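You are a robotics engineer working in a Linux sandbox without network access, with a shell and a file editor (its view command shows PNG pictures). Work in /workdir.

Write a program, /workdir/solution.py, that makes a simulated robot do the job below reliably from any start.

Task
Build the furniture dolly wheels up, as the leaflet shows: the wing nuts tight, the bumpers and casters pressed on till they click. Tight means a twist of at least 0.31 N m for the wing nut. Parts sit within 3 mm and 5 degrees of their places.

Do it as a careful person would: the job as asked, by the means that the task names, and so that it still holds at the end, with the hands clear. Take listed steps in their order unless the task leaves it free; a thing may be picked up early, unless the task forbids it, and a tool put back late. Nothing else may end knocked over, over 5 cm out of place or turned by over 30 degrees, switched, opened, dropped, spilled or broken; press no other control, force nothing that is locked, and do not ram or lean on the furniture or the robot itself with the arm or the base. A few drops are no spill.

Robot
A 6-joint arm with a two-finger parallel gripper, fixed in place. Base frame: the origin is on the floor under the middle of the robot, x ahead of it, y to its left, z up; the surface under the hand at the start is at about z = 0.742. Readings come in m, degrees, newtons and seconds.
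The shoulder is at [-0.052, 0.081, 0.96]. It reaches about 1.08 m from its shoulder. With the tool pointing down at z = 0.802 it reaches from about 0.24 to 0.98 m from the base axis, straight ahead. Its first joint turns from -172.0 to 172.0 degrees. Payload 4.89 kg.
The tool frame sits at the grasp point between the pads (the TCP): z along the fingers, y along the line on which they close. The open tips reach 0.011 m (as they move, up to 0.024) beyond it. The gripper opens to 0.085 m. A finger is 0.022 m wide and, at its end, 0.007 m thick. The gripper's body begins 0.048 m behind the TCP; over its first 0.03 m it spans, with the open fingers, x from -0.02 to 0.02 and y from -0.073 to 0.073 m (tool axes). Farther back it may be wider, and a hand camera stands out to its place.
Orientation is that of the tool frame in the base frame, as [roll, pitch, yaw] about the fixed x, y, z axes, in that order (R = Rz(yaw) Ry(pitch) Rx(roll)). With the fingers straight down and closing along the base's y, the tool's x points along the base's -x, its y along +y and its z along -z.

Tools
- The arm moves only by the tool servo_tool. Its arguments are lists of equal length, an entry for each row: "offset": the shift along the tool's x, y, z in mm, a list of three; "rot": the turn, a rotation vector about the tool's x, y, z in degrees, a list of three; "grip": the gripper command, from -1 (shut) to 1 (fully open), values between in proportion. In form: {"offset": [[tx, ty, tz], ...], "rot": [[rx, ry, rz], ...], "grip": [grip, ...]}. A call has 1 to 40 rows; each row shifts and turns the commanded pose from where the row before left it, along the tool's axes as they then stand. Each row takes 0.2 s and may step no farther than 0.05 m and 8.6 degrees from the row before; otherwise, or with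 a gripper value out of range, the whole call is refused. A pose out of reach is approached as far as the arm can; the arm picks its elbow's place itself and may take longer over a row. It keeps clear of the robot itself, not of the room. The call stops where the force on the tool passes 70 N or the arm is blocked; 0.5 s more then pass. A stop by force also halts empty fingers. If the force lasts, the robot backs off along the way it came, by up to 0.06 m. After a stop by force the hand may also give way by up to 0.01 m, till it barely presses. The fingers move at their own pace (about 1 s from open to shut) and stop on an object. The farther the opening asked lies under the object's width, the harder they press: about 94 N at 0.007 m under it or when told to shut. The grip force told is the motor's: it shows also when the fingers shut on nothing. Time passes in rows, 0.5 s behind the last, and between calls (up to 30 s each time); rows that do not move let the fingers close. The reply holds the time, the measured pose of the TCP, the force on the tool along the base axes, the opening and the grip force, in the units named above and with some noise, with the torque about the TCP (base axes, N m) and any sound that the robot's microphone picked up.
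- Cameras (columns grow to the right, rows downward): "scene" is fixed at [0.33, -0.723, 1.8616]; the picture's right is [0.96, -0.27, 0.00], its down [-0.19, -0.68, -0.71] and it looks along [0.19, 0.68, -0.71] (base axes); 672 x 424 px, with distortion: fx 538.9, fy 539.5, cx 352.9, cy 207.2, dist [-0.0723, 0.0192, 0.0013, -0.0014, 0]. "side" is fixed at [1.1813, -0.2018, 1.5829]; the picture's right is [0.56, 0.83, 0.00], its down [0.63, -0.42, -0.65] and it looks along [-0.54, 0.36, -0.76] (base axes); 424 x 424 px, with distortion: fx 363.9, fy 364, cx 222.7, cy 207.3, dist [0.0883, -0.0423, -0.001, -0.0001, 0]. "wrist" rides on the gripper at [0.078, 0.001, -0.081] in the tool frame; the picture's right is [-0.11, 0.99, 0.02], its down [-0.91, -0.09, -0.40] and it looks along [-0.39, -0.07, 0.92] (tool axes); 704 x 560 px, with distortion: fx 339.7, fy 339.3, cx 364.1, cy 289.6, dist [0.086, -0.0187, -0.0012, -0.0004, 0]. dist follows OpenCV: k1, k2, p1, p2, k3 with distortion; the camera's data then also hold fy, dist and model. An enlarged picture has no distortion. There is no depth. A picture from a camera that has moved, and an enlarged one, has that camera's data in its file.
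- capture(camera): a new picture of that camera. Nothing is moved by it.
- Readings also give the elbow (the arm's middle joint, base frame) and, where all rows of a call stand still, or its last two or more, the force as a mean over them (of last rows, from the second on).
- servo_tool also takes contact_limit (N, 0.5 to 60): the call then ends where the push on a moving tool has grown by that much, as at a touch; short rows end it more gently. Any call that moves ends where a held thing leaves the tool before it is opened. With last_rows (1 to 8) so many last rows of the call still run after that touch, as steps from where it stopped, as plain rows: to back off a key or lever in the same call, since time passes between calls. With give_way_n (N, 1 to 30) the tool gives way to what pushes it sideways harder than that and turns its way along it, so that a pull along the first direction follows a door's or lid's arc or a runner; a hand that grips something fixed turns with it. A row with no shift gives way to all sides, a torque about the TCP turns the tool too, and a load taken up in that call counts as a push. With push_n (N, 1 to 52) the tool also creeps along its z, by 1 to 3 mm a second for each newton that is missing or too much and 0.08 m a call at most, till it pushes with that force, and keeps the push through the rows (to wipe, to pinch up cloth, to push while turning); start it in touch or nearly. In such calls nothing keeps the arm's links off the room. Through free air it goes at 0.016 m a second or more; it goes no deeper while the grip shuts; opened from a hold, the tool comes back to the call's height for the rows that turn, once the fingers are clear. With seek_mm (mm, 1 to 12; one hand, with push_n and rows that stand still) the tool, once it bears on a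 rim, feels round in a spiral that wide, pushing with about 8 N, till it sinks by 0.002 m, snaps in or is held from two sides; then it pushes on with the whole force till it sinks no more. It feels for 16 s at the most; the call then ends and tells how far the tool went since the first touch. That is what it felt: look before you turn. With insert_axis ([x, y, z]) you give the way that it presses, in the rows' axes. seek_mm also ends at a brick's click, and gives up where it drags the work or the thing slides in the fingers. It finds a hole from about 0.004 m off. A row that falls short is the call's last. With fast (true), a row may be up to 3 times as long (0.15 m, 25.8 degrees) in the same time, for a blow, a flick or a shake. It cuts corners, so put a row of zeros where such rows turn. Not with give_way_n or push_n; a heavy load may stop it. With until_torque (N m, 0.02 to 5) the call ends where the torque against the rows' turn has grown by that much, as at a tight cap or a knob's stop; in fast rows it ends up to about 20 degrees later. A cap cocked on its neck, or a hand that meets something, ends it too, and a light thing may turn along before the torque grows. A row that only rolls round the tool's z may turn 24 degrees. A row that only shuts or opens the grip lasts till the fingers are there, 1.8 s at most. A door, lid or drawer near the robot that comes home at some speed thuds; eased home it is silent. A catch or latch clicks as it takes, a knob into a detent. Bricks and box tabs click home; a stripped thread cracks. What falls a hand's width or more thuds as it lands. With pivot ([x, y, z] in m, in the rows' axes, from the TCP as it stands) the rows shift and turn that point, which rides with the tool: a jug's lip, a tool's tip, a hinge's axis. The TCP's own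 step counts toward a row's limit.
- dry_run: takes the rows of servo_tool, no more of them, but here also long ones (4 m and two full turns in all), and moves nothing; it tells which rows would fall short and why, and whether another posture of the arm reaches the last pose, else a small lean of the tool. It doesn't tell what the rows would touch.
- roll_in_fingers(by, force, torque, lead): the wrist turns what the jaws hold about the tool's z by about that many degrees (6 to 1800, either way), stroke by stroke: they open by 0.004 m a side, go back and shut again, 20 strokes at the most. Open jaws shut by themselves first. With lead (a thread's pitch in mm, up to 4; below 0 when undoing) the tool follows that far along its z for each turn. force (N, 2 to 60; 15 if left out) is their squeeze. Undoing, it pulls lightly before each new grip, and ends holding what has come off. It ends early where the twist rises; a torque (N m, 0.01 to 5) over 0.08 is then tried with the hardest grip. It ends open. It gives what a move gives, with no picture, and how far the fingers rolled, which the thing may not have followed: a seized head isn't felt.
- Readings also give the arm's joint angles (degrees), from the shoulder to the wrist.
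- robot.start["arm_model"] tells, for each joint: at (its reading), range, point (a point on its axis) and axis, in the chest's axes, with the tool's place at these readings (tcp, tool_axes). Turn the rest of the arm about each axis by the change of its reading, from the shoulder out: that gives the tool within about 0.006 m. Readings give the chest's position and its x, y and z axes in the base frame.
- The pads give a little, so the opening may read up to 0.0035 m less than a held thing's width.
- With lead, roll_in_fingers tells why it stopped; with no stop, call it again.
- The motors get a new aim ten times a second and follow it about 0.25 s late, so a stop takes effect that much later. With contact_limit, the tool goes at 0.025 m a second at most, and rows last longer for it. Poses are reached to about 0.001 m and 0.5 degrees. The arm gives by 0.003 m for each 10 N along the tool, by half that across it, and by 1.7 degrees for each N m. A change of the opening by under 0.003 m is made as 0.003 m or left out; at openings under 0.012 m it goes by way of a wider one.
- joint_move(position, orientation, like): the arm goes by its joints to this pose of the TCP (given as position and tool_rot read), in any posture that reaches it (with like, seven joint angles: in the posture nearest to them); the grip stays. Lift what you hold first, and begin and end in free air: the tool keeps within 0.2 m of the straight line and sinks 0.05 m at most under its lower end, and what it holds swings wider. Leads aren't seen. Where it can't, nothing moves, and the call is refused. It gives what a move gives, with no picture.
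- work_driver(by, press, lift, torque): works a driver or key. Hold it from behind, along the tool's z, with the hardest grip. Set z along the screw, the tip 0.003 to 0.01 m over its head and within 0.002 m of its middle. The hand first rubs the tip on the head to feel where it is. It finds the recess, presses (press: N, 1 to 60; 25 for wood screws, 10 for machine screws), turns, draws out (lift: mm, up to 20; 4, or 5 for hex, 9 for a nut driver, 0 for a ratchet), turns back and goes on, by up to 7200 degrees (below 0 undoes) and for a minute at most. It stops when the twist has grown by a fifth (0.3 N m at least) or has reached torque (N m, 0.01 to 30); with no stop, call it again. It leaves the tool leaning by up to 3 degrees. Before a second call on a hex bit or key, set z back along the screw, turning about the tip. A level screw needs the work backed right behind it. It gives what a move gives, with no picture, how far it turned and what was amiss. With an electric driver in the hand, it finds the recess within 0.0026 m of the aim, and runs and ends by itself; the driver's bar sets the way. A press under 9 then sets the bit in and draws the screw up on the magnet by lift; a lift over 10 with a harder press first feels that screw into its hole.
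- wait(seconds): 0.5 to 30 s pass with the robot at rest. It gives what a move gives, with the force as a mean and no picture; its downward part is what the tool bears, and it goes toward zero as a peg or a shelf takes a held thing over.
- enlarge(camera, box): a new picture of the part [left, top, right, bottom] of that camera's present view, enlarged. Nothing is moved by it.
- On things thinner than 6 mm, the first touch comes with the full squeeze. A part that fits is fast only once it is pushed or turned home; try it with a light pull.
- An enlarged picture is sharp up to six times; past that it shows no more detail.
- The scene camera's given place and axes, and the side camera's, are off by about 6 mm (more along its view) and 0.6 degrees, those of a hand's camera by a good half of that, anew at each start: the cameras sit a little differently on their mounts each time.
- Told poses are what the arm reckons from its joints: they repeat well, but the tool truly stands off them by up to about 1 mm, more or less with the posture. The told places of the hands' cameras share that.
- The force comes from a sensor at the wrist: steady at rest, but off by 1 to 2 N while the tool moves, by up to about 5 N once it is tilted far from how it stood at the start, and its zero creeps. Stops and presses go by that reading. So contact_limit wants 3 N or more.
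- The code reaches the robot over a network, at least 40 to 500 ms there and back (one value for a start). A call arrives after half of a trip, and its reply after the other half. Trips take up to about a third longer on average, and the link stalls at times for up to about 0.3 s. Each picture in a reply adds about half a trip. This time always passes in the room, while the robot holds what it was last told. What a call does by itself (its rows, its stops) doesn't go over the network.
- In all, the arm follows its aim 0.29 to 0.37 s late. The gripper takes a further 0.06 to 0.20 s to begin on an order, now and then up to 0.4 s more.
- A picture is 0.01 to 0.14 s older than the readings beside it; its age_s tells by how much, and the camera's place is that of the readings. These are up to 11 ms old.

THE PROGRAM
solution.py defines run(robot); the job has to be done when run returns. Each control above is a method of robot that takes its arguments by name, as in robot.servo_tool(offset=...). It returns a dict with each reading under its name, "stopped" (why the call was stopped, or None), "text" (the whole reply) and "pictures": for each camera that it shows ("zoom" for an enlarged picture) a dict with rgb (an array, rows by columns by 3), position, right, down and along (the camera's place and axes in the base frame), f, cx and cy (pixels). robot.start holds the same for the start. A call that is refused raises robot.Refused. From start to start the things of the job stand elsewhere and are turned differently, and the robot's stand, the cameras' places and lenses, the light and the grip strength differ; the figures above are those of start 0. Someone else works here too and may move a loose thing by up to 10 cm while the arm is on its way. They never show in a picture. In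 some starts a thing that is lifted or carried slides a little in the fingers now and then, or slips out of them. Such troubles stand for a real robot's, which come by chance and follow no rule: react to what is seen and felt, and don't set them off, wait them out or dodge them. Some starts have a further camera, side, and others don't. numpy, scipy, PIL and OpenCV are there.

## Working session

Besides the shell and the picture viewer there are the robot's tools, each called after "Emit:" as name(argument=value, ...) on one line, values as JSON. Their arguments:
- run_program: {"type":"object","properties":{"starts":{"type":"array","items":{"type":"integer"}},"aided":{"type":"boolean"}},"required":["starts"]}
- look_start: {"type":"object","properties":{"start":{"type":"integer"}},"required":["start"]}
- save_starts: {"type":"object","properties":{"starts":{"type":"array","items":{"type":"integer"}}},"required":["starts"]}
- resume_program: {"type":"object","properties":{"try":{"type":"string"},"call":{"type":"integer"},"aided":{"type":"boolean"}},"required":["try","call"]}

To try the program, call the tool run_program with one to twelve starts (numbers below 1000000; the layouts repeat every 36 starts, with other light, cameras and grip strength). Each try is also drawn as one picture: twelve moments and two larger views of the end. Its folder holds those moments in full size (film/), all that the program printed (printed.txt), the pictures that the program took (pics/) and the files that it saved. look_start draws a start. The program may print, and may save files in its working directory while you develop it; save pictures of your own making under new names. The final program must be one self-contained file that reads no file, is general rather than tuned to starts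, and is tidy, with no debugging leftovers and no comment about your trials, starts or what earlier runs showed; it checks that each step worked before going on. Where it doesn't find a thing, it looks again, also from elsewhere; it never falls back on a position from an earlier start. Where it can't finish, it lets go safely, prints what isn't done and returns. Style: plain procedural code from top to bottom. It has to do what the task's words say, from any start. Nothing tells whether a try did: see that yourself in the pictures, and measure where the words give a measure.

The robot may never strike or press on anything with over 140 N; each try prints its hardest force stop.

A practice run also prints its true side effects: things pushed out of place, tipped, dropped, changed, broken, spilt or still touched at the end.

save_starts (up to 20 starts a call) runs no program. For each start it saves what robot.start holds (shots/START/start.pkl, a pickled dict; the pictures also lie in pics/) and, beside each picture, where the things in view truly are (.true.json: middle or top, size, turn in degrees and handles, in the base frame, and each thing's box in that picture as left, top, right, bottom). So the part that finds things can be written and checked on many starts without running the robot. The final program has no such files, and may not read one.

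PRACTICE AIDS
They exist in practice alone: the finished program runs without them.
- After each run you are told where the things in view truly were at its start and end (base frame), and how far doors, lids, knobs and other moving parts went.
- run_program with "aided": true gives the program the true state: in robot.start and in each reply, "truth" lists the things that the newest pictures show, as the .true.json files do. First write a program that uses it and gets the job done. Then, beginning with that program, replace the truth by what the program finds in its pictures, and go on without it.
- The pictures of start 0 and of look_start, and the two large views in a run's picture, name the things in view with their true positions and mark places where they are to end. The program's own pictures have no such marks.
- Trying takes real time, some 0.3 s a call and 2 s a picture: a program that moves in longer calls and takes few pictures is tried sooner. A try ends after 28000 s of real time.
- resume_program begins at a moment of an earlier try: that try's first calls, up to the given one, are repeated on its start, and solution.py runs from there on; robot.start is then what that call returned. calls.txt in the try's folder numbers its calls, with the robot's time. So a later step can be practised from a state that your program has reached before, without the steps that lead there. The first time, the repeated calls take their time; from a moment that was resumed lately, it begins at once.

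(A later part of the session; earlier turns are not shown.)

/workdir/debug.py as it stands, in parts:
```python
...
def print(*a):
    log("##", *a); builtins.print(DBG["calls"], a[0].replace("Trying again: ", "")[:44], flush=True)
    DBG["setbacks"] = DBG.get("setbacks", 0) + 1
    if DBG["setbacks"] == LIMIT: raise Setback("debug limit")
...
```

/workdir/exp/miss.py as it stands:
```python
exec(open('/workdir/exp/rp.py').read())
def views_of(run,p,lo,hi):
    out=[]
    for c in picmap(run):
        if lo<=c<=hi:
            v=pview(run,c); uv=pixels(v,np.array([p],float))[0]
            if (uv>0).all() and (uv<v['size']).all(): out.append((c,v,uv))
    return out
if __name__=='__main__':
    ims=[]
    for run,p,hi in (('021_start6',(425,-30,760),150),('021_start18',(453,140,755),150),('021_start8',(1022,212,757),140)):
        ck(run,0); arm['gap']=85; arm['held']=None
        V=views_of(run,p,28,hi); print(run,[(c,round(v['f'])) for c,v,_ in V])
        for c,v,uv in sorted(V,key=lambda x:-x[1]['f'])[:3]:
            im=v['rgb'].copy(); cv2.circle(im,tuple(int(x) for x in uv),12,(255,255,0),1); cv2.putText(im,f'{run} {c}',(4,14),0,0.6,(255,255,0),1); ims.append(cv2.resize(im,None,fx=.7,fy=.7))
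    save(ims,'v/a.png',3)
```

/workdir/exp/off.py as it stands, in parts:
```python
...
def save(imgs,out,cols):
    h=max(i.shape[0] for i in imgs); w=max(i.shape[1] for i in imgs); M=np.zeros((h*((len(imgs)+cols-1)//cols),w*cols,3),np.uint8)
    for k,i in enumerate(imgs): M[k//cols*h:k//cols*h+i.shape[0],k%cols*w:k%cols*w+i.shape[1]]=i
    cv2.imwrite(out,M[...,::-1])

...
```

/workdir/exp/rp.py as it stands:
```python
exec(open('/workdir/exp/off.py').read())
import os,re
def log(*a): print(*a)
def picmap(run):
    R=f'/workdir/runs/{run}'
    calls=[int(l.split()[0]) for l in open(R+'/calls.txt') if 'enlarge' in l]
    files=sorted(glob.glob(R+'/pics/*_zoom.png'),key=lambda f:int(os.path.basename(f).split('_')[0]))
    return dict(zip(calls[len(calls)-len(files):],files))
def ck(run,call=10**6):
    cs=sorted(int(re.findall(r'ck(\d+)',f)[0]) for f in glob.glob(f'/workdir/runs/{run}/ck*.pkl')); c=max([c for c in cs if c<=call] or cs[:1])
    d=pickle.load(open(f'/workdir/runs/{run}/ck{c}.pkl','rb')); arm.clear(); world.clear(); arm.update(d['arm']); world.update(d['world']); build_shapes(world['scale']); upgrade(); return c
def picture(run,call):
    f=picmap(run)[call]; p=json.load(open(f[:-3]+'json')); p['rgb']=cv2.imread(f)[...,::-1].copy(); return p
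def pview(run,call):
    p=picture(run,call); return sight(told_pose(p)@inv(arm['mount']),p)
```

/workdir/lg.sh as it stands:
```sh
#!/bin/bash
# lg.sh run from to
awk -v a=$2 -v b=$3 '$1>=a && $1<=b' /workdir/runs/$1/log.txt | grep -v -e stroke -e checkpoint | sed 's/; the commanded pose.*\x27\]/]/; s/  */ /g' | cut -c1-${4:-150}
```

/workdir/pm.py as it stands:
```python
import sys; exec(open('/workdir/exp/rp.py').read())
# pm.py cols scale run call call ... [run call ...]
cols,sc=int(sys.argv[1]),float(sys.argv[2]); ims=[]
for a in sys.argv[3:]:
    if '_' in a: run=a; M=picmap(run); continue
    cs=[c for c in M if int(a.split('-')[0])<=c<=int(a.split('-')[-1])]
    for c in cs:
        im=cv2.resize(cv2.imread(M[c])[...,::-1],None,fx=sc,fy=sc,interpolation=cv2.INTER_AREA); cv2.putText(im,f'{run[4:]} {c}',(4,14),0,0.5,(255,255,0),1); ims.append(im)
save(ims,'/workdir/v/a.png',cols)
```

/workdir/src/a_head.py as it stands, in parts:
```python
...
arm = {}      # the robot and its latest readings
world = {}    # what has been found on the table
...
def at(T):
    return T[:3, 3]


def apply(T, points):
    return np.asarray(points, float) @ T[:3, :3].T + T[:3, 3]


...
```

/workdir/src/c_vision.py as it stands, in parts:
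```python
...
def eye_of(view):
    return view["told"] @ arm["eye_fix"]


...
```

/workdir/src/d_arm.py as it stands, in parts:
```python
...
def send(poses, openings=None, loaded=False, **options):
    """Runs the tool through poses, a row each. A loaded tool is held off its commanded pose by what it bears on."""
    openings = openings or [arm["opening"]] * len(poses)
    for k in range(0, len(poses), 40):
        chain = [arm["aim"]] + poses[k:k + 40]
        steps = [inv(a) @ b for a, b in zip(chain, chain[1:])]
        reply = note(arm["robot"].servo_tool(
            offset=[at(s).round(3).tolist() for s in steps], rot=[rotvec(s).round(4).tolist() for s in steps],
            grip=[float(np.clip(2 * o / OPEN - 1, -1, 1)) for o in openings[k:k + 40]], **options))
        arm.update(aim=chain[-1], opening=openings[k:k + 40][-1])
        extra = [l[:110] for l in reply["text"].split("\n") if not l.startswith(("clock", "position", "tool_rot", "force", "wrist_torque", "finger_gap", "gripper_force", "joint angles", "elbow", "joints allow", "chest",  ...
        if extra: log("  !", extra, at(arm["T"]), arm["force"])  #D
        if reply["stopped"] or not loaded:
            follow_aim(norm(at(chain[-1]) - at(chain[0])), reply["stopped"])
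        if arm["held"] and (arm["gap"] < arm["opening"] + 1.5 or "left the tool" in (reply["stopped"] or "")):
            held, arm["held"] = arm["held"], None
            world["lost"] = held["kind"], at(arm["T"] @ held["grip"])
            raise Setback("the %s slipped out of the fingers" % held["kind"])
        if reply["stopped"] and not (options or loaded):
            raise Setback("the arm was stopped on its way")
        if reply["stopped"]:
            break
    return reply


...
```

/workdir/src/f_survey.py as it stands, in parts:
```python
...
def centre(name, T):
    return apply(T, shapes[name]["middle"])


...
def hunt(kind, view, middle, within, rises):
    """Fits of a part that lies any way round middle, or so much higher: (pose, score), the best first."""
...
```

```bash
cd /workdir && R=$(ls runs | tail -1); echo $R; ./lg.sh $R 576 900 140 | grep -v "contact\|push on"
```

```text
025_start14
579 1531s confirm washer [-0.2 -0.1 0. ] [-0. -0. 0.] 1.0
582 1537s MODE 0 0 (3, -0.5) [-0.1 -0.2 -0.5] [-0.2 -0.2 0.4] 38.8
584 1540s shut 3 [-0.1 -0.1 -0.2] [-0.3 0.3 1.1] 3.34 0.7
586 1542s shut -0.5 [-0.2 -0. 0.2] [-0.6 -0.2 2.5] -0.66 0.0
587 1544s lifted -0.66 0.0
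594 1550s confirm washer [ 0.1 -0.3 0. ] [-0. -0. 0.1] 1.0
597 1555s MODE 0 0 (2.5, -1) [-0.3 0.3 -0.4] [-0.3 -0.1 0.3] 38.8
599 1558s shut 2.5 [-0.3 0.3 -0. ] [-0. -0. 1.2] 2.54 0.5
601 1561s shut -1 [-0.2 0.6 2.2] [-0.9 -0.2 6.7] -3.46 0.4
602 1563s lifted -0.66 0.0
609 1569s confirm washer [0.8 1.4 0. ] [-0. -0. -0.1] 1.0
612 1575s MODE 0 10 (1, -2.5) [1.3 1.4 0.3] [-2.5 -1.4 19.5] 38.4
613 1576s ! ['stopped in row 1: the held thing left the tool] [656.6 482.7 793.4] [-2. 1. 21.6]
614 1578s shut 1 [1.3 2.1 2. ] [-0.1 0.3 3.9] -0.66 0.5
616 1580s shut -2.5 [1.4 2.1 2. ] [-0.1 0.3 4. ] -0.66 0.2
617 1582s lifted -1.06 0.1
624 1588s confirm washer [ 0.5 -0.6 0. ] [-0. -0. 0.1] 1.0
627 1594s MODE 0 20 (1, -2.5) [ 2.5 2.4 -0.8] [-3.8 -0.5 36.4] 38.4
628 1595s ! ['stopped in row 1: the held thing left the tool] [659. 482.2 791.6] [-4.4 0.3 38.1]
629 1597s shut 1 [ 3. 1.9 -0. ] [-0.2 0.1 2.2] 1.74 0.1
631 1600s shut -2.5 [3. 1.6 2.2] [-0.6 0.1 6.9] -2.26 1.2
632 1602s lifted -2.66 0.0
639 1608s confirm washer [-0.2 -0.7 0. ] [-0. -0. -0.2] 0.99
642 1614s MODE 0 20 (-6,) [ 1.7 1.7 -1.2] [-6.9 -2.8 37.4] 42.0
644 1617s shut -6 [2.3 1.7 1.7] [-3.8 -0.5 42. ] -6.66 7.4
645 1619s ! ['stopped in row 8: the held thing left the tool] [656.5 480. 798.6] [-0.7 1.4 0.1]
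645 1619s lifted -5.86 0.1
652 1625s confirm washer [3. 6.3 0. ] [-0. -0. 0.] 0.99
655 1632s MODE 0 20 (-32,) [ 1.5 1.3 -1.4] [-6.5 -2.2 37.3] 39.2
656 1632s ! ['stops so far: 1, the hardest at 70 N', 'stopped in row 1: the force on the tool passed its limit at 70 N (the readings are fro
657 1634s ! ['stops so far: 1, the hardest at 70 N'] [661.7 488.3 794.1] [-1.5 1. 5.6]
657 1634s shut -32 [2.9 2.3 2.7] [-1.4 -0.5 5.7] -32.26 33.3
658 1635s ! ['stops so far: 1, the hardest at 70 N', 'stopped in row 4: the held thing left the tool] [658. 485.4 796.2] [-0.4 1.4 -0. ]
658 1635s lifted -32.26 35.2
660 1636s ! ['stops so far: 1, the hardest at 70 N'] [658.8 486. 794.4] [-1.1 0.7 4.1]
661 1638s ! ['stops so far: 1, the hardest at 70 N'] [658.7 485.9 794.5] [-0.5 1.2 0.1]
662 1639s ! ['stops so far: 1, the hardest at 70 N'] [659. 486.1 860.6] [-0.1 1.4 -0.9]
663 1640s ! ['stops so far: 1, the hardest at 70 N'] [659.1 486.1 860.4] [-0.4 1.1 -0.5]
664 1641s ! ['stops so far: 1, the hardest at 70 N'] [659.1 486.1 860.5] [-0.5 1. -0.5]
665 1641s confirm washer [ 7.2 12.5 0. ] [-0. -0. -0.] 0.99
666 1643s ! ['stops so far: 1, the hardest at 70 N'] [665.7 498.3 799.3] [-0.1 1.1 -0. ]
667 1645s ! ['stops so far: 1, the hardest at 70 N'] [665.7 498.6 791.1] [-0.3 1.2 1. ]
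668 1647s ! ['stops so far: 1, the hardest at 70 N'] [665.7 498.6 791.1] [-0.3 1.1 0.6]
668 1647s MODE 0 0 (-32,) [-0.3 0.1 -0.3] [-0.2 0. 0.6] 38.0
669 1648s ! ['stops so far: 1, the hardest at 70 N'] [665.9 498.8 794.3] [-0.7 1.4 5.5]
670 1650s ! ['stops so far: 1, the hardest at 70 N'] [665.9 498.8 794.3] [-0.7 1.5 6.9]
670 1650s shut -32 [-0.1 0.3 2.9] [-0.5 0.3 7. ] -32.26 33.3
671 1651s ! ['stops so far: 1, the hardest at 70 N', 'stopped in row 5: the held thing left the tool] [665.7 498.6 798.7] [-0.4 1.4 0. ]
671 1651s lifted -32.26 34.8
673 1652s ! ['stops so far: 1, the hardest at 70 N'] [665.6 498.8 794.3] [-0.9 0.9 4.3]
674 1653s ! ['stops so far: 1, the hardest at 70 N'] [666. 498.8 792.4] [-0.4 1. 2.2]
675 1655s ! ['stops so far: 1, the hardest at 70 N'] [666.2 498. 861.5] [-0.5 1.6 -0.3]
676 1656s ! ['stops so far: 1, the hardest at 70 N'] [666.2 498.1 861.2] [-0.4 1.5 -0.3]
677 1657s ! ['stops so far: 1, the hardest at 70 N'] [637.6 515.4 857.6] [-1.9 -0.5 0.5]
678 1657s confirm washer [1.7 3.1 0. ] [-0. -0. 0.] 0.99
679 1659s ! ['stops so far: 1, the hardest at 70 N'] [665.1 502.7 801.6] [-2. 0.1 0.8]
680 1662s ! ['stops so far: 1, the hardest at 70 N'] [665.4 503. 793.3] [-2.4 0.2 1.7]
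681 1663s ! ['stops so far: 1, the hardest at 70 N'] [665.4 502.9 793.3] [-2.6 0.2 1.3]
681 1663s MODE 25 0 (2, -1.5) [ 0.3 -0.2 -0.6] [-0.6 0.1 0.5] 38.0
682 1664s ! ['stops so far: 1, the hardest at 70 N'] [665.2 502.9 793.6] [-2.9 0.4 1.7]
683 1666s ! ['stops so far: 1, the hardest at 70 N'] [665.2 502.9 793.6] [-2.9 0.5 1.9]
683 1666s shut 2 [ 0.1 -0.2 -0.3] [-0.9 0.4 1.1] 1.74 0.1
684 1667s ! ['stops so far: 1, the hardest at 70 N'] [665.2 502.9 794.2] [-2.6 0.1 2.7]
685 1668s ! ['stops so far: 1, the hardest at 70 N'] [665.2 502.9 794.2] [-2.4 0. 3.3]
685 1668s shut -1.5 [ 0.1 -0.2 0.3] [-0.4 -0. 2.5] -2.26 1.6
686 1671s ! ['stops so far: 1, the hardest at 70 N'] [665.1 502.9 801.5] [-2.4 -0.1 0.3]
686 1671s lifted -2.26 1.1
688 1672s ! ['stops so far: 1, the hardest at 70 N'] [665. 503.1 794.7] [-2.4 0.2 0.6]
689 1673s ! ['stops so far: 1, the hardest at 70 N'] [665. 503. 794.7] [-2.3 0. 0.8]
690 1674s ! ['stops so far: 1, the hardest at 70 N'] [639.1 518.4 857.7] [-2.1 0.4 0.6]
691 1675s ! ['stops so far: 1, the hardest at 70 N'] [639.2 518.3 857.6] [-2.2 0.1 0.7]
692 1676s ! ['stops so far: 1, the hardest at 70 N'] [639.2 518.3 857.6] [-2.5 0.3 1.1]
693 1676s confirm washer [-0.1 -0.9 0. ] [-0. -0. -0.2] 0.99
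694 1678s ! ['stops so far: 1, the hardest at 70 N'] [665. 501.5 801.7] [-2.2 0.4 0.8]
695 1681s ! ['stops so far: 1, the hardest at 70 N'] [665. 502. 793.6] [-2. 0.4 1.5]
696 1682s ! ['stops so far: 1, the hardest at 70 N'] [665.1 502.1 793.5] [-3.4 -0.9 8.4]
696 1682s MODE 25 4 (0, -4) [ 0.1 -0. -0.4] [-1.2 -1.3 7.7] 38.0
697 1683s ! ['stops so far: 1, the hardest at 70 N'] [665.5 502.5 793.9] [-3.1 -0.5 9.4]
698 1684s ! ['stops so far: 1, the hardest at 70 N'] [665.5 502.5 793.9] [-2.8 -0.3 9.8]
698 1684s shut 0 [ 0.5 0.4 -0. ] [-0.6 -0.6 9. ] 0.54 0.0
699 1686s ! ['stops so far: 1, the hardest at 70 N'] [664.8 501.7 794.2] [-3.6 -0.7 10.7]
700 1687s ! ['stops so far: 1, the hardest at 70 N'] [664.9 501.8 794.2] [-3.7 -0.9 10.7]
700 1687s shut -4 [-0.1 -0.3 0.3] [-1.5 -1.3 10. ] -2.26 16.0
701 1689s ! ['stops so far: 1, the hardest at 70 N'] [664.9 502. 801.6] [-2.6 0.1 0.5]
701 1689s lifted -2.26 40.4
703 1690s ! ['stops so far: 1, the hardest at 70 N'] [664.9 501.8 794.7] [-2.5 0. 0.8]
704 1692s ! ['stops so far: 1, the hardest at 70 N'] [664.9 501.8 794.7] [-2.4 0.2 0.9]
705 1693s ! ['stops so far: 1, the hardest at 70 N'] [639.3 517.1 857.5] [-2.2 0.3 0.3]
706 1694s ! ['stops so far: 1, the hardest at 70 N'] [639.5 517.1 857.2] [-2.2 0.1 0.5]
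707 1695s ! ['stops so far: 1, the hardest at 70 N'] [639.4 517.1 857.2] [-2. -0.1 0.7]
708 1695s confirm washer [-0.2 -0.6 0. ] [-0. -0. -0.2] 0.99
709 1697s ! ['stops so far: 1, the hardest at 70 N'] [665.1 501.6 802. ] [-2.3 0.3 0.7]
710 1699s ! ['stops so far: 1, the hardest at 70 N'] [665.4 501.9 793.4] [-2.7 0.2 1.1]
711 1700s ! ['stops so far: 1, the hardest at 70 N'] [665.5 502.4 793.1] [-4. -1.4 21.8]
711 1700s MODE 25 12 (0, -4) [ 0.7 0.8 -0.8] [-1.7 -1.7 21.1] 39.2
712 1702s ! ['stops so far: 1, the hardest at 70 N', 'stopped in row 1: the held thing left the tool] [665.4 502.7 794.3] [-4.1 -1.5 23.9]
713 1704s ! ['stops so far: 1, the hardest at 70 N'] [665.3 502.7 794.1] [-2.5 -0.3 1.8]
713 1704s shut 0 [0.5 1.1 0.2] [-0.3 -0.7 1. ] 0.54 0.5
714 1705s ! ['stops so far: 1, the hardest at 70 N'] [666. 503.3 794.3] [-2.5 -0.3 2.1]
715 1706s ! ['stops so far: 1, the hardest at 70 N', 'stopped in row 3: the held thing left the tool] [665.7 503.3 794.4] [-2.8 -0.1 3. ]
715 1706s shut -4 [0.9 1.7 0.5] [-0.5 -0.4 2.3] -2.26 5.3
716 1708s ! ['stops so far: 1, the hardest at 70 N', 'stopped in row 6: the held thing left the tool] [664.7 501.7 801.7] [-2.2 0.1 0.4]
716 1708s lifted -3.86 0.1
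718 1709s ! ['stops so far: 1, the hardest at 70 N'] [664.6 501.7 794.9] [-2.1 0.1 1.4]
719 1710s ! ['stops so far: 1, the hardest at 70 N'] [664.6 501.7 794.9] [-2.5 0. 0.9]
720 1711s ! ['stops so far: 1, the hardest at 70 N'] [639.3 516.2 857.5] [-2.4 -0.3 0.7]
721 1712s ! ['stops so far: 1, the hardest at 70 N'] [639.3 516.2 857.5] [-2.6 -0. 0.6]
722 1714s ! ['stops so far: 1, the hardest at 70 N'] [616.3 530.9 841.9] [-3.9 -1.5 1. ]
723 1714s confirm washer [-0.5 0.1 0. ] [-0. -0. 0.1] 1.0
724 1716s ! ['stops so far: 1, the hardest at 70 N'] [658.5 505.2 800.5] [-3.8 -0.9 0.9]
725 1718s ! ['stops so far: 1, the hardest at 70 N'] [658.7 505.3 791.9] [-3.6 -1. 2. ]
726 1719s ! ['stops so far: 1, the hardest at 70 N'] [658.7 505.4 791.9] [-3.9 -1.1 1.8]
726 1719s MODE 45 0 (2, -1.5) [ 0.5 0.1 -0.5] [-0.1 -0.2 0.9] 38.0
727 1721s ! ['stops so far: 1, the hardest at 70 N'] [658.6 505.5 792.2] [-4.1 -0.8 2.1]
728 1722s ! ['stops so far: 1, the hardest at 70 N'] [658.6 505.4 792.2] [-4.1 -0.7 2.4]
728 1722s shut 2 [ 0.4 0.1 -0.2] [-0.3 0.2 1.4] 1.74 0.5
729 1724s ! ['stops so far: 1, the hardest at 70 N'] [658.6 505.5 792.4] [-4.1 -0.8 2.2]
730 1725s ! ['stops so far: 1, the hardest at 70 N'] [658.6 505.5 792.4] [-4.2 -0.9 2.1]
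730 1725s shut -1.5 [ 0.4 0.2 -0. ] [-0.4 -0.1 1.2] -1.06 0.1
731 1727s ! ['stops so far: 1, the hardest at 70 N'] [658.5 505.3 800.5] [-3.8 -0.9 1.1]
731 1727s lifted -1.06 0.0
733 1728s ! ['stops so far: 1, the hardest at 70 N'] [658.6 505.4 793.6] [-3.9 -1. 1.4]
734 1729s ! ['stops so far: 1, the hardest at 70 N'] [658.6 505.4 793.6] [-3.9 -0.9 1.5]
735 1731s ! ['stops so far: 1, the hardest at 70 N'] [614.7 530.2 841.5] [-3.6 -0.8 0.9]
736 1732s ! ['stops so far: 1, the hardest at 70 N'] [614.5 530.3 841.4] [-3.6 -0.8 1.1]
737 1733s ! ['stops so far: 1, the hardest at 70 N'] [615.5 530.8 842.5] [-3.7 -1.2 1.1]
738 1733s confirm washer [-0.2 0.1 0. ] [-0. -0. 0.1] 1.0
739 1734s ! ['stops so far: 1, the hardest at 70 N'] [658.2 505.3 800.8] [-3.7 -0.8 1.2]
740 1737s ! ['stops so far: 1, the hardest at 70 N'] [658. 505.3 792.1] [-3.6 -0.9 2.2]
741 1738s ! ['stops so far: 1, the hardest at 70 N'] [658. 505.4 792. ] [-4.7 -2.1 9. ]
741 1738s MODE 45 4 (0, -4) [-0.1 0. -0.4] [-0.9 -1.4 7.7] 38.4
742 1740s ! ['stops so far: 1, the hardest at 70 N'] [658.2 506.3 792.2] [-4.3 -0.6 10.4]
743 1741s ! ['stops so far: 1, the hardest at 70 N'] [658.2 506.3 792.2] [-3.4 1. 10.7]
743 1741s shut 0 [ 0.1 0.9 -0.2] [0.4 1.7 9.4] 0.54 0.8
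744 1742s ! ['stops so far: 1, the hardest at 70 N'] [658.2 506.2 792.4] [-4.9 -0.9 10.5]
745 1743s ! ['stops so far: 1, the hardest at 70 N'] [658.2 506.2 792.4] [-4.7 -2.8 11.7]
745 1743s shut -4 [ 0.1 0.8 -0. ] [-1. -2.1 10.5] -2.66 16.2
746 1746s ! ['stops so far: 1, the hardest at 70 N'] [658.4 505.8 799.8] [-3.9 -1.3 0.9]
746 1746s lifted -2.66 20.7
748 1747s ! ['stops so far: 1, the hardest at 70 N'] [658.2 505.8 793.2] [-4.1 -0.9 1.4]
749 1748s ! ['stops so far: 1, the hardest at 70 N'] [658.2 505.8 793.2] [-4.1 -0.9 1.2]
750 1750s ! ['stops so far: 1, the hardest at 70 N'] [615.8 530.3 841.9] [-3.5 -1.4 0.9]
751 1750s ! ['stops so far: 1, the hardest at 70 N'] [615.8 530.2 842. ] [-3.5 -1.3 1.1]
752 1752s ! ['stops so far: 1, the hardest at 70 N'] [615.8 530.2 841.9] [-3.3 -1.1 0.9]
753 1752s confirm washer [0.1 0.7 0. ] [-0. -0. 0.1] 1.0
754 1753s ! ['stops so far: 1, the hardest at 70 N'] [658.1 505.8 800.8] [-3.6 -1. 1.4]
755 1756s ! ['stops so far: 1, the hardest at 70 N'] [657.7 505.8 791.9] [-3.6 -1.1 2.1]
756 1758s ! ['stops so far: 1, the hardest at 70 N'] [658. 506.8 791.9] [-6.5 -3.6 24.6]
756 1758s MODE 45 12 (0, -4) [-0.2 0.8 -0.5] [-2.9 -2.6 23.2] 36.9
757 1759s ! ['stops so far: 1, the hardest at 70 N'] [657.7 507. 792.3] [-7.6 -2.8 25.5]
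758 1760s ! ['stops so far: 1, the hardest at 70 N'] [657.8 507. 792.3] [-7.8 -2.4 25.6]
758 1760s shut 0 [-0.4 1. -0.1] [-4.3 -1.4 24.2] -1.46 3.1
759 1762s ! ['stops so far: 1, the hardest at 70 N'] [657.8 507.1 792.4] [-6.7 -2.3 26.4]
760 1763s ! ['stops so far: 1, the hardest at 70 N'] [657.8 507.1 792.4] [-4.6 -1. 26.2]
760 1763s shut -4 [-0.4 1.1 -0. ] [-1.1 0. 24.9] -2.66 20.1
761 1766s ! ['stops so far: 1, the hardest at 70 N'] [658.5 506.2 800.6] [-3.6 -0.6 0.8]
761 1766s lifted -2.66 19.7
763 1767s ! ['stops so far: 1, the hardest at 70 N'] [658.4 505.9 793.1] [-3.7 -1.4 0.9]
764 1768s ! ['stops so far: 1, the hardest at 70 N'] [658.4 505.8 793.1] [-3.9 -1.1 1.2]
765 1770s ! ['stops so far: 1, the hardest at 70 N'] [615.4 531.1 842.5] [-3.4 -1.1 1.1]
766 1771s ! ['stops so far: 1, the hardest at 70 N'] [615.5 531. 842.5] [-3.5 -0.9 1.2]
767 1775s ! ['stops so far: 1, the hardest at 70 N'] [615.8 531.4 911.2] [-3.9 -0.9 1.2]
768 1778s ! ['stops so far: 1, the hardest at 70 N'] [ 330.7 420.9 1109.7] [0. 1.9 0.2]
768 1778s ## Not done: 1 x washer, 4 x nut, 4 x caster.
```

```bash
cd /workdir && sed -i 's/"chest", "mean force"))/"chest", "mean force", "stops so far"))/' src/d_arm.py && ./lg.sh 021_start1 724 930 130 | grep -v -e "check deck" | head -60; python3 pm.py 4 0.55 021_start1 738 827 830 845 857 860 887 890
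```

```text
726 1397s on seat caster [-0.5 0. 1. ] [-0.2 -0.1 -0.1] 0.85
726 1397s plan caster [271. -61. 24.] 28.46 23.78 0.27 [-8. -0. -0. 54.] [ 5. -0. -0. 64.]
729 1404s confirm caster [0.3 0.4 0. ] [ 0.2 -0.2 0.1] 0.86
731 1407s confirm caster [ 0.1 -0. 0. ] [0. 0. 0.1] 0.91
733 1413s gripped caster 28.3 28.46 94.3 [ 0.2 -0.1 -0.5]
734 1413s in hand [-0.1 0.2 0.1] [ 0.3 0.2 -0.2] [0.1 0.1 0.2] [-0.3 -0.2 0.2] 0.89
735 1415s ! ['stopped in row 4: the held thing left the tool] [658.5 55.4 854.2] [ 0.4 0.2 -2.3]
735 1415s ## Trying again: the caster slipped out of the fingers.
739 1422s lead caster 0.51
745 1460s inspect caster [300.6 28.2 101.1] 0.42 True [[0.34, -0.48, -0.81, 781.66], [-0.01, 0.86, -0.51, 73.0], [0.94, 0.18, 0.29
745 1460s lead caster 0.5
751 1497s inspect caster [258.9 74.3 62.6] 0.38 True [[0.74, -0.46, -0.48, 779.3], [0.24, 0.86, -0.46, 162.01], [0.62, 0.22, 0.75,
751 1497s lead caster 0.44
757 1535s inspect caster [255.3 -92.5 58.6] 0.42 True [[-0.74, 0.46, 0.49, 595.58], [-0.51, -0.86, 0.05, 62.59], [0.44, -0.22, 0.8
757 1535s lead caster 0.41
763 1573s inspect caster [ 305.9 -141. 42.1] 0.4 True [[-0.42, 0.48, 0.77, 576.53], [-0.42, -0.86, 0.3, -28.81], [0.81, -0.2, 0.56
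763 1573s lead caster 0.4
769 1611s inspect caster [254.7 26.1 78.5] 0.4 True [[0.79, -0.46, 0.41, 706.11], [0.52, 0.86, -0.03, 113.83], [-0.33, 0.23, 0.91,
769 1611s plan caster [ 154. -182. 17.] 50.81 6.09 3.57 [ -15. -9. 11. -120.] [ -3. -78. 15. 8.]
772 1647s confirm caster [-0. 0.4 0.1] [-0.1 0.4 0.1] 0.97
774 1649s confirm caster [0.1 0.3 0. ] [ 0. 0. -0.1] 0.97
776 1656s gripped caster 50.4 50.81 86.9 [-0. -0.5 0. ]
777 1656s in hand [0.1 0.9 0.2] [-0.1 0.4 -0.9] [ 0.1 -0.8 0.3] [-0.4 -0.2 0.1] 0.96
780 1665s check grip [-0.7 -0. 0. ] [-0.1 -0.1 0. ] 0.97 50.4 -22.42
782 1665s marks [[0.6, -0.9, 0.0, 0.94]]
784 1671s tip in [-0.1 -0.5 20.2] [-0.1 -0.6 -0.6]
785 1674s righted [ 0.2 0.1 17.1] [ 0.2 0.2 -0.7]
786 1677s slid on [-0.2 0.4 3. ] 21.34 4.0 [ 1. -0.9 -0.8]
792 1686s on seat caster [-0.1 -0.3 1. ] [-0.4 -0.1 -0.2] 0.86
799 1708s press 22 [-4.6 -0.5 21.2] [ 0.9 -0.2 -0.1] False
800 1710s ! ['heard: snap'] [585.3 175.9 833.2] [-4.3 2. 33. ]
800 1710s press 34 [-4.3 1.7 32.6] [ 0.4 0.3 -1. ] True
807 1720s on seat caster [-0. -0.2 1. ] [-0.1 -0.1 50. ] 0.86
807 1720s plan caster [294. 262. 16.] 50.81 10.86 13.6 [ 5. 7. -7. 36.] False
810 1727s confirm caster [ 0.6 0.5 -0. ] [-0.2 0.1 0.1] 0.88
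812 1729s confirm caster [-0.1 -0.2 0. ] [-0. 0. 0.] 0.9
814 1735s gripped caster 50.0 50.81 88.6 [ 0.6 -0. 0.1]
815 1735s in hand [0.5 0. 0.2] [0.5 0.1 0.4] [-0.5 0.3 0.9] [0.3 0.2 0.1] 0.89
816 1737s aside [-286.8 -10.2 18.8] [ 0. 1. -0.1] [45.1 9.7 3.3 -9. ]
824 1754s found caster [-295.4 -10.8 16.2] -0.02 0.92
824 1754s lead caster 0.52
830 1792s inspect caster [-299.6 25.8 30.3] 0.78 True [[0.93, -0.0, 0.36, 419.58], [-0.36, -0.06, 0.93, 566.44], [0.02, -1.0, -0.0
830 1792s found caster [-285. -8.3 17.5] -0.06 1.0
830 1792s lead caster 0.46
836 1830s inspect caster [-204.6 -13.1 81.7] 0.33 True [[0.53, 0.49, 0.69, 428.46], [0.5, -0.84, 0.21, 490.07], [0.68, 0.24, -0.69
836 1830s plan caster [-285. -8. 17.] 50.81 12.64 12.61 [ 47. -3. -2. -11.] False
839 1864s confirm caster [-0.1 0.1 0.2] [ 0. 0.4 -0.1] 0.72
841 1866s confirm caster [0.2 0.1 0. ] [-0. -0. 0.1] 0.7
843 1872s gripped caster 50.4 50.81 89.3 [ 0.5 -0.1 0.5]
844 1872s in hand [-0.3 -0.4 0.4] [-0.5 0.3 -0.2] [ 0. -0. 0.] [-0. 0. 0.] 0.68
846 1877s aside [-296.6 -41.8 18.8] [ 0. -1. -0.1] [47.4 -2.4 -1.1 7.4]
854 1889s found caster [-307.9 -40.9 16.2] -0.02 0.95
854 1889s lead caster 0.52
860 1927s inspect caster [-298.9 -2.9 24.3] 0.67 True [[0.47, 0.04, 0.88, 378.56], [0.88, 0.05, -0.47, 591.48], [-0.07, 1.0, -0.01
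860 1927s found caster [-327.4 -31. 16.4] -0.01 1.0
860 1927s lead caster 0.47
866 1965s inspect caster [-205.2 -46.4 77.3] 0.24 False [[0.76, -0.01, 0.65, 410.78], [-0.65, -0.05, 0.76, 433.7], [0.03, -1.0, -0
866 1965s plan caster [-327. -31. 16.] 50.81 11.62 12.98 [47. -4. -0. 65.] False
869 2001s confirm caster [-0.6 -4.7 0. ] [0. 0. 6.4] 0.65
871 2003s confirm caster [ 0.2 -0.2 0. ] [ 0. -0. 0.4] 0.65
```

View /workdir/v/a.png

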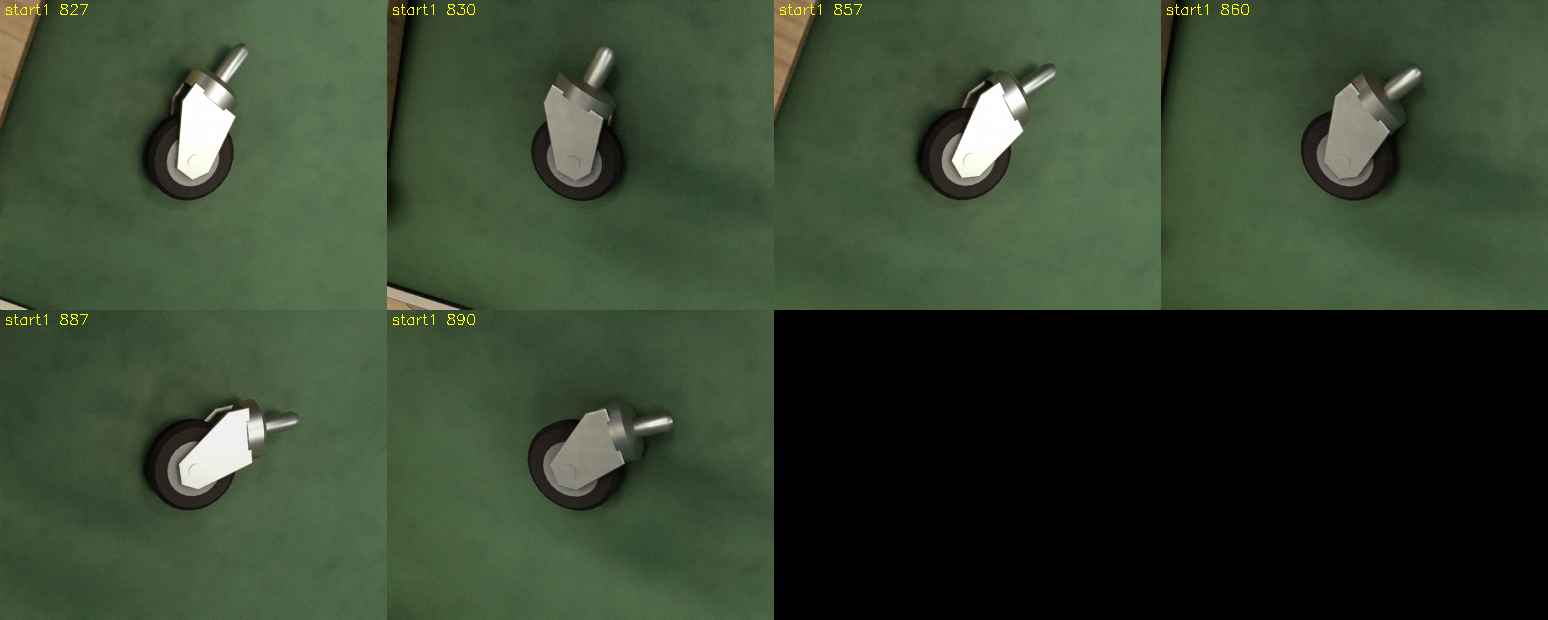

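```bash
cd /workdir && ./lg.sh 021_start1 900 1006 130 | grep -e found -e plan -e rack | head; ./lg.sh 021_start12 765 800 130 | grep -v -e "check deck" -e confirm| head -20;  ./lg.sh 021_start6 875 945 130 | grep -e found -e plan -e aside -e lead; python3 pm.py 3 0.7 021_start1 736-739 021_start12 775 778 781 021_start14 251 254 262 273
```

```text
914 2155s found caster [-354.5 -101. 16.2] -0.02 0.93
914 2155s plan caster [-354. -101. 16.] 50.81 12.28 2.5 [ 54. -2. -1. -156.] [ 51. -90. -49. -10.]
941 2221s found caster [-130.4 -63.5 45.8] 1.0 1.0
941 2221s plan caster [-130. -64. 46.] 28.46 26.82 0.09 [32. -0. 0. 21.] [31. -0. -0. 91.]
972 2273s rack 0.92
974 2273s found caster [271.2 -60. 24.4] 1.0 0.87
980 2273s plan caster [271. -60. 24.] 28.46 23.81 0.26 [-7. -0. -0. 53.] [32. -0. -0. 91.]
769 1432s gripped caster 29.5 29.63 50.6 [ 0.1 0.5 -0.3]
770 1432s in hand [-0.3 -0.2 0. ] [-0.2 0.1 -0.4] [-0. -0. 0.3] [ 0.2 -0.4 0.1] 0.85
771 1435s ! ['stopped in row 4: the held thing left the tool] [372.3 529.8 877.4] [-0.3 0.4 0. ]
771 1435s ## Trying again: the caster slipped out of the fingers.
775 1440s lead caster 0.55
781 1474s inspect caster [-137.8 -51.7 85.9] 0.85 True [[0.84, -0.54, -0.01, 368.01], [0.54, 0.84, -0.0, 526.83], [0.01, -0.0, 1.0
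781 1474s found caster [-136.2 -65.6 47.5] 1.0 1.0
781 1474s plan caster [-136. -66. 48.] 29.63 27.69 2.32 [ 47. 0. -0. -166.] [ 22. 0. -0. -103.]
788 1519s gripped caster 29.5 29.63 51.0 [-0. 0.7 -0.3]
789 1519s in hand [-0.1 0.8 -0. ] [ 0.1 -0.1 0.2] [0.1 0. 0.1] [-0. -0. 0.] 0.88
792 1526s check grip [ 0. 0. -0.1] [-0.1 0. 0.4] 0.88 29.5 0
794 1526s marks [[-0.2, 0.8, 0.0, 1.0]]
796 1533s slid on [0.1 0.3 1.1] 22.22 0.0 [-0.7 0.7 2.7]
798 1537s press 22 [-4.3 -2.2 18.9] [0.3 0.1 1.2] False
799 1539s ! ['heard: snap'] [634.4 376.2 833.8] [-5.1 -0.5 32.5]
799 1539s press 34 [-4.5 -1. 30. ] [-0.2 0.2 0.3] True
879 2263s aside [483.4 -48.8 17.9] [ 0. 1. -0.1] [-44.2 9.3 -0.5 5.7]
887 2276s found caster [483.3 -49.4 15.5] -0.04 0.91
887 2276s lead caster 0.45
893 2290s plan caster [483. -49. 16.] 48.14 11.5 2.87 [-44. -2. 1. 160.] [ 31. -90. -61. -25.]
```

View /workdir/v/a.png

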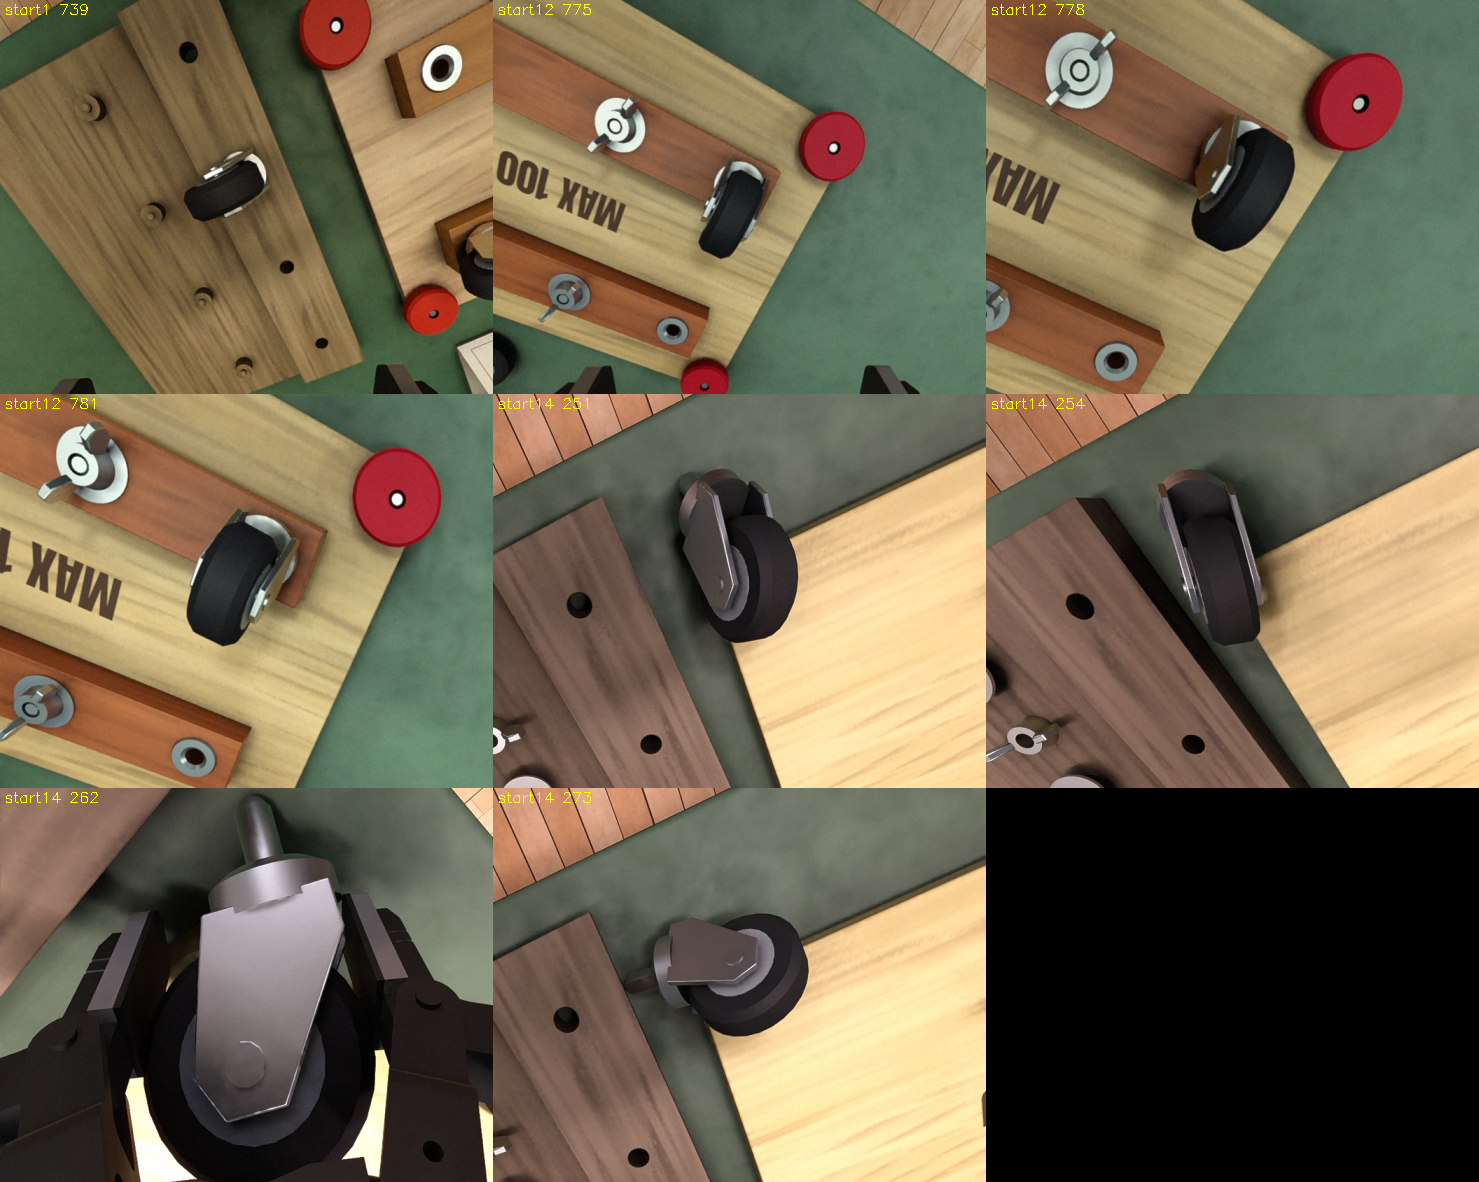

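```bash
cd /workdir && cat > exp/t6.py <<'E'
__name__='x'; exec(open('/workdir/exp/miss.py').read())
run='021_start3'; ck(run,0); arm['gap']=85; arm['held']=None
p=apply(world['deck'],[335,172,12]); V=views_of(run,p,28,1000); print([(c,round(v['f'])) for c,v,_ in V])
ims=[]
V=[x for x in V if (x[2]>50).all() and (x[2]<x[1]['size']-50).all() and x[1]['f']>700]
for c,v,uv in V[:4]+V[-4:]:
    k=v['f']/norm(p-at(eye_of(v))); r=50*k
    im=cv2.warpAffine(v['rgb'],np.array([[190/r,0,190-uv[0]*190/r],[0,190/r,190-uv[1]*190/r]]),(380,380),flags=cv2.INTER_CUBIC)
    t=time.time(); H=hunt('nut',v,np.r_[p[:2],world['level']],40,(18,))
    print(c,[(apply(inv(world['deck']),centre('nut',T)).round().tolist(),round(float(s),2),round(float(T[2,2]),2)) for T,s in H[:3]],time.time()-t)
    cv2.putText(im,f'{c}',(4,14),0,0.6,(255,255,0),1); ims.append(im)
save(ims,'v/a.png',4)
E
python3 exp/t6.py; ./lg.sh 021_start3 985 1000
```

```text
[(29, 313), (31, 313), (34, 313), (35, 738), (36, 713), (37, 804), (41, 1918), (45, 1916), (48, 852), (52, 1368), (56, 1329), (58, 1291), (60, 1475), (61, 1917), (64, 1424), (65, 1917), (81, 313), (82, 695), (83, 714), (84, 695), (88, 1948), (92, 1957), (104, 1356), (115, 1932), (121, 1251), (156, 723), (159, 711), (162, 313), (165, 1368), (168, 1321), (170, 1284), (172, 1484), (174, 1433), (188, 313), (196, 1357), (211, 1242), (266, 313), (274, 313), (285, 313), (408, 313), (409, 313), (433, 313), (473, 313), (474, 313), (483, 313), (561, 313), (569, 313), (817, 313), (820, 1367), (825, 1325), (826, 1284), (828, 1484), (831, 1433), (844, 313), (853, 1346), (867, 1243), (895, 313), (898, 1368), (902, 1325), (903, 1284), (905, 1484), (908, 1433), (921, 313), (930, 1357), (944, 1251)]
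35 [([308.0, 187.0, 13.0], 0.66, -0.29), ([351.0, 144.0, 21.0], 0.65, -0.54), ([307.0, 147.0, 11.0], 0.65, -0.02)] 2.346827745437622
36 [([306.0, 185.0, 15.0], 0.6, -0.4), ([299.0, 158.0, 18.0], 0.6, -0.54), ([299.0, 157.0, 19.0], 0.6, -0.53)] 2.334542751312256
37 [([307.0, 183.0, 19.0], 0.66, -0.34), ([351.0, 148.0, 15.0], 0.66, -0.54), ([299.0, 158.0, 19.0], 0.61, -0.54)] 2.29378080368042
41 [([314.0, 168.0, 11.0], 0.85, 0.89), ([351.0, 149.0, 14.0], 0.67, -0.54), ([292.0, 156.0, 22.0], 0.65, -0.55)] 2.3888118267059326
903 [([342.0, 146.0, 19.0], 0.62, -0.54), ([376.0, 145.0, 21.0], 0.62, -0.53), ([351.0, 148.0, 15.0], 0.6, -0.54)] 2.322618007659912
905 [([313.0, 167.0, 13.0], 0.81, 0.89), ([378.0, 150.0, 12.0], 0.66, -0.54), ([347.0, 146.0, 19.0], 0.57, -0.54)] 2.380949020385742
908 [([313.0, 165.0, 15.0], 0.78, 0.89), ([294.0, 156.0, 22.0], 0.61, -0.55), ([319.0, 191.0, 21.0], 0.57, -0.58)] 2.426698923110962
944 [([312.0, 133.0, 19.0], 0.66, -0.48), ([306.0, 123.0, 30.0], 0.57, -0.48), ([312.0, 150.0, 19.0], 0.57, 0.27)] 2.6358795166015625
987 2171s inspect nut [ -51. -184.7 35.2] 0.66 True [[0.75, -0.32, -0.58, 378.39], [-0.63, -0.08, -0.77, 401.48], [0.2, 0.95, -0.26, 762.88]]
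987 2171s found nut [ -46.6 -164.4 25.3] -0.26 1.0
987 2171s plan nut [ -47. -164. 25.] None
987 2171s plan caster [ 2. -197. 17.] 52.95 6.79 13.04 [ 37. -2. -2. -79.] False
990 2192s confirm caster [ 0.1 0.1 -0. ] [ 0.3 -0.4 0.1] 0.92
992 2194s confirm caster [-0.1 0.1 0. ] [ 0. -0. -0.] 0.91
994 2199s gripped caster 52.4 52.95 45.2 [ 0.3 -0.1 0.6]
995 2199s in hand [ 0.5 -0.2 0.3] [-0.5 -0. 0. ] [ 0.1 -0.1 0.5] [-0.1 -0.1 -0. ] 0.92
996 2201s aside [-282.3 -100.6 19.5] [ 0. 1. -0.1] [59.6 -2.3 1.7 -0.2]
996 2201s no route 0.0 28.72
996 2201s ## Trying again: the hand has no free way.
996 2201s ## Giving up: debug limit.
996 2201s aside [-282.3 -100.6 19.5] [ 0. 1. -0.1] [59.6 -2.3 1.7 -0.2]
996 2201s no route 0.0 28.72
1000 2213s ## Not done: 1 x nut, 4 x caster.
```

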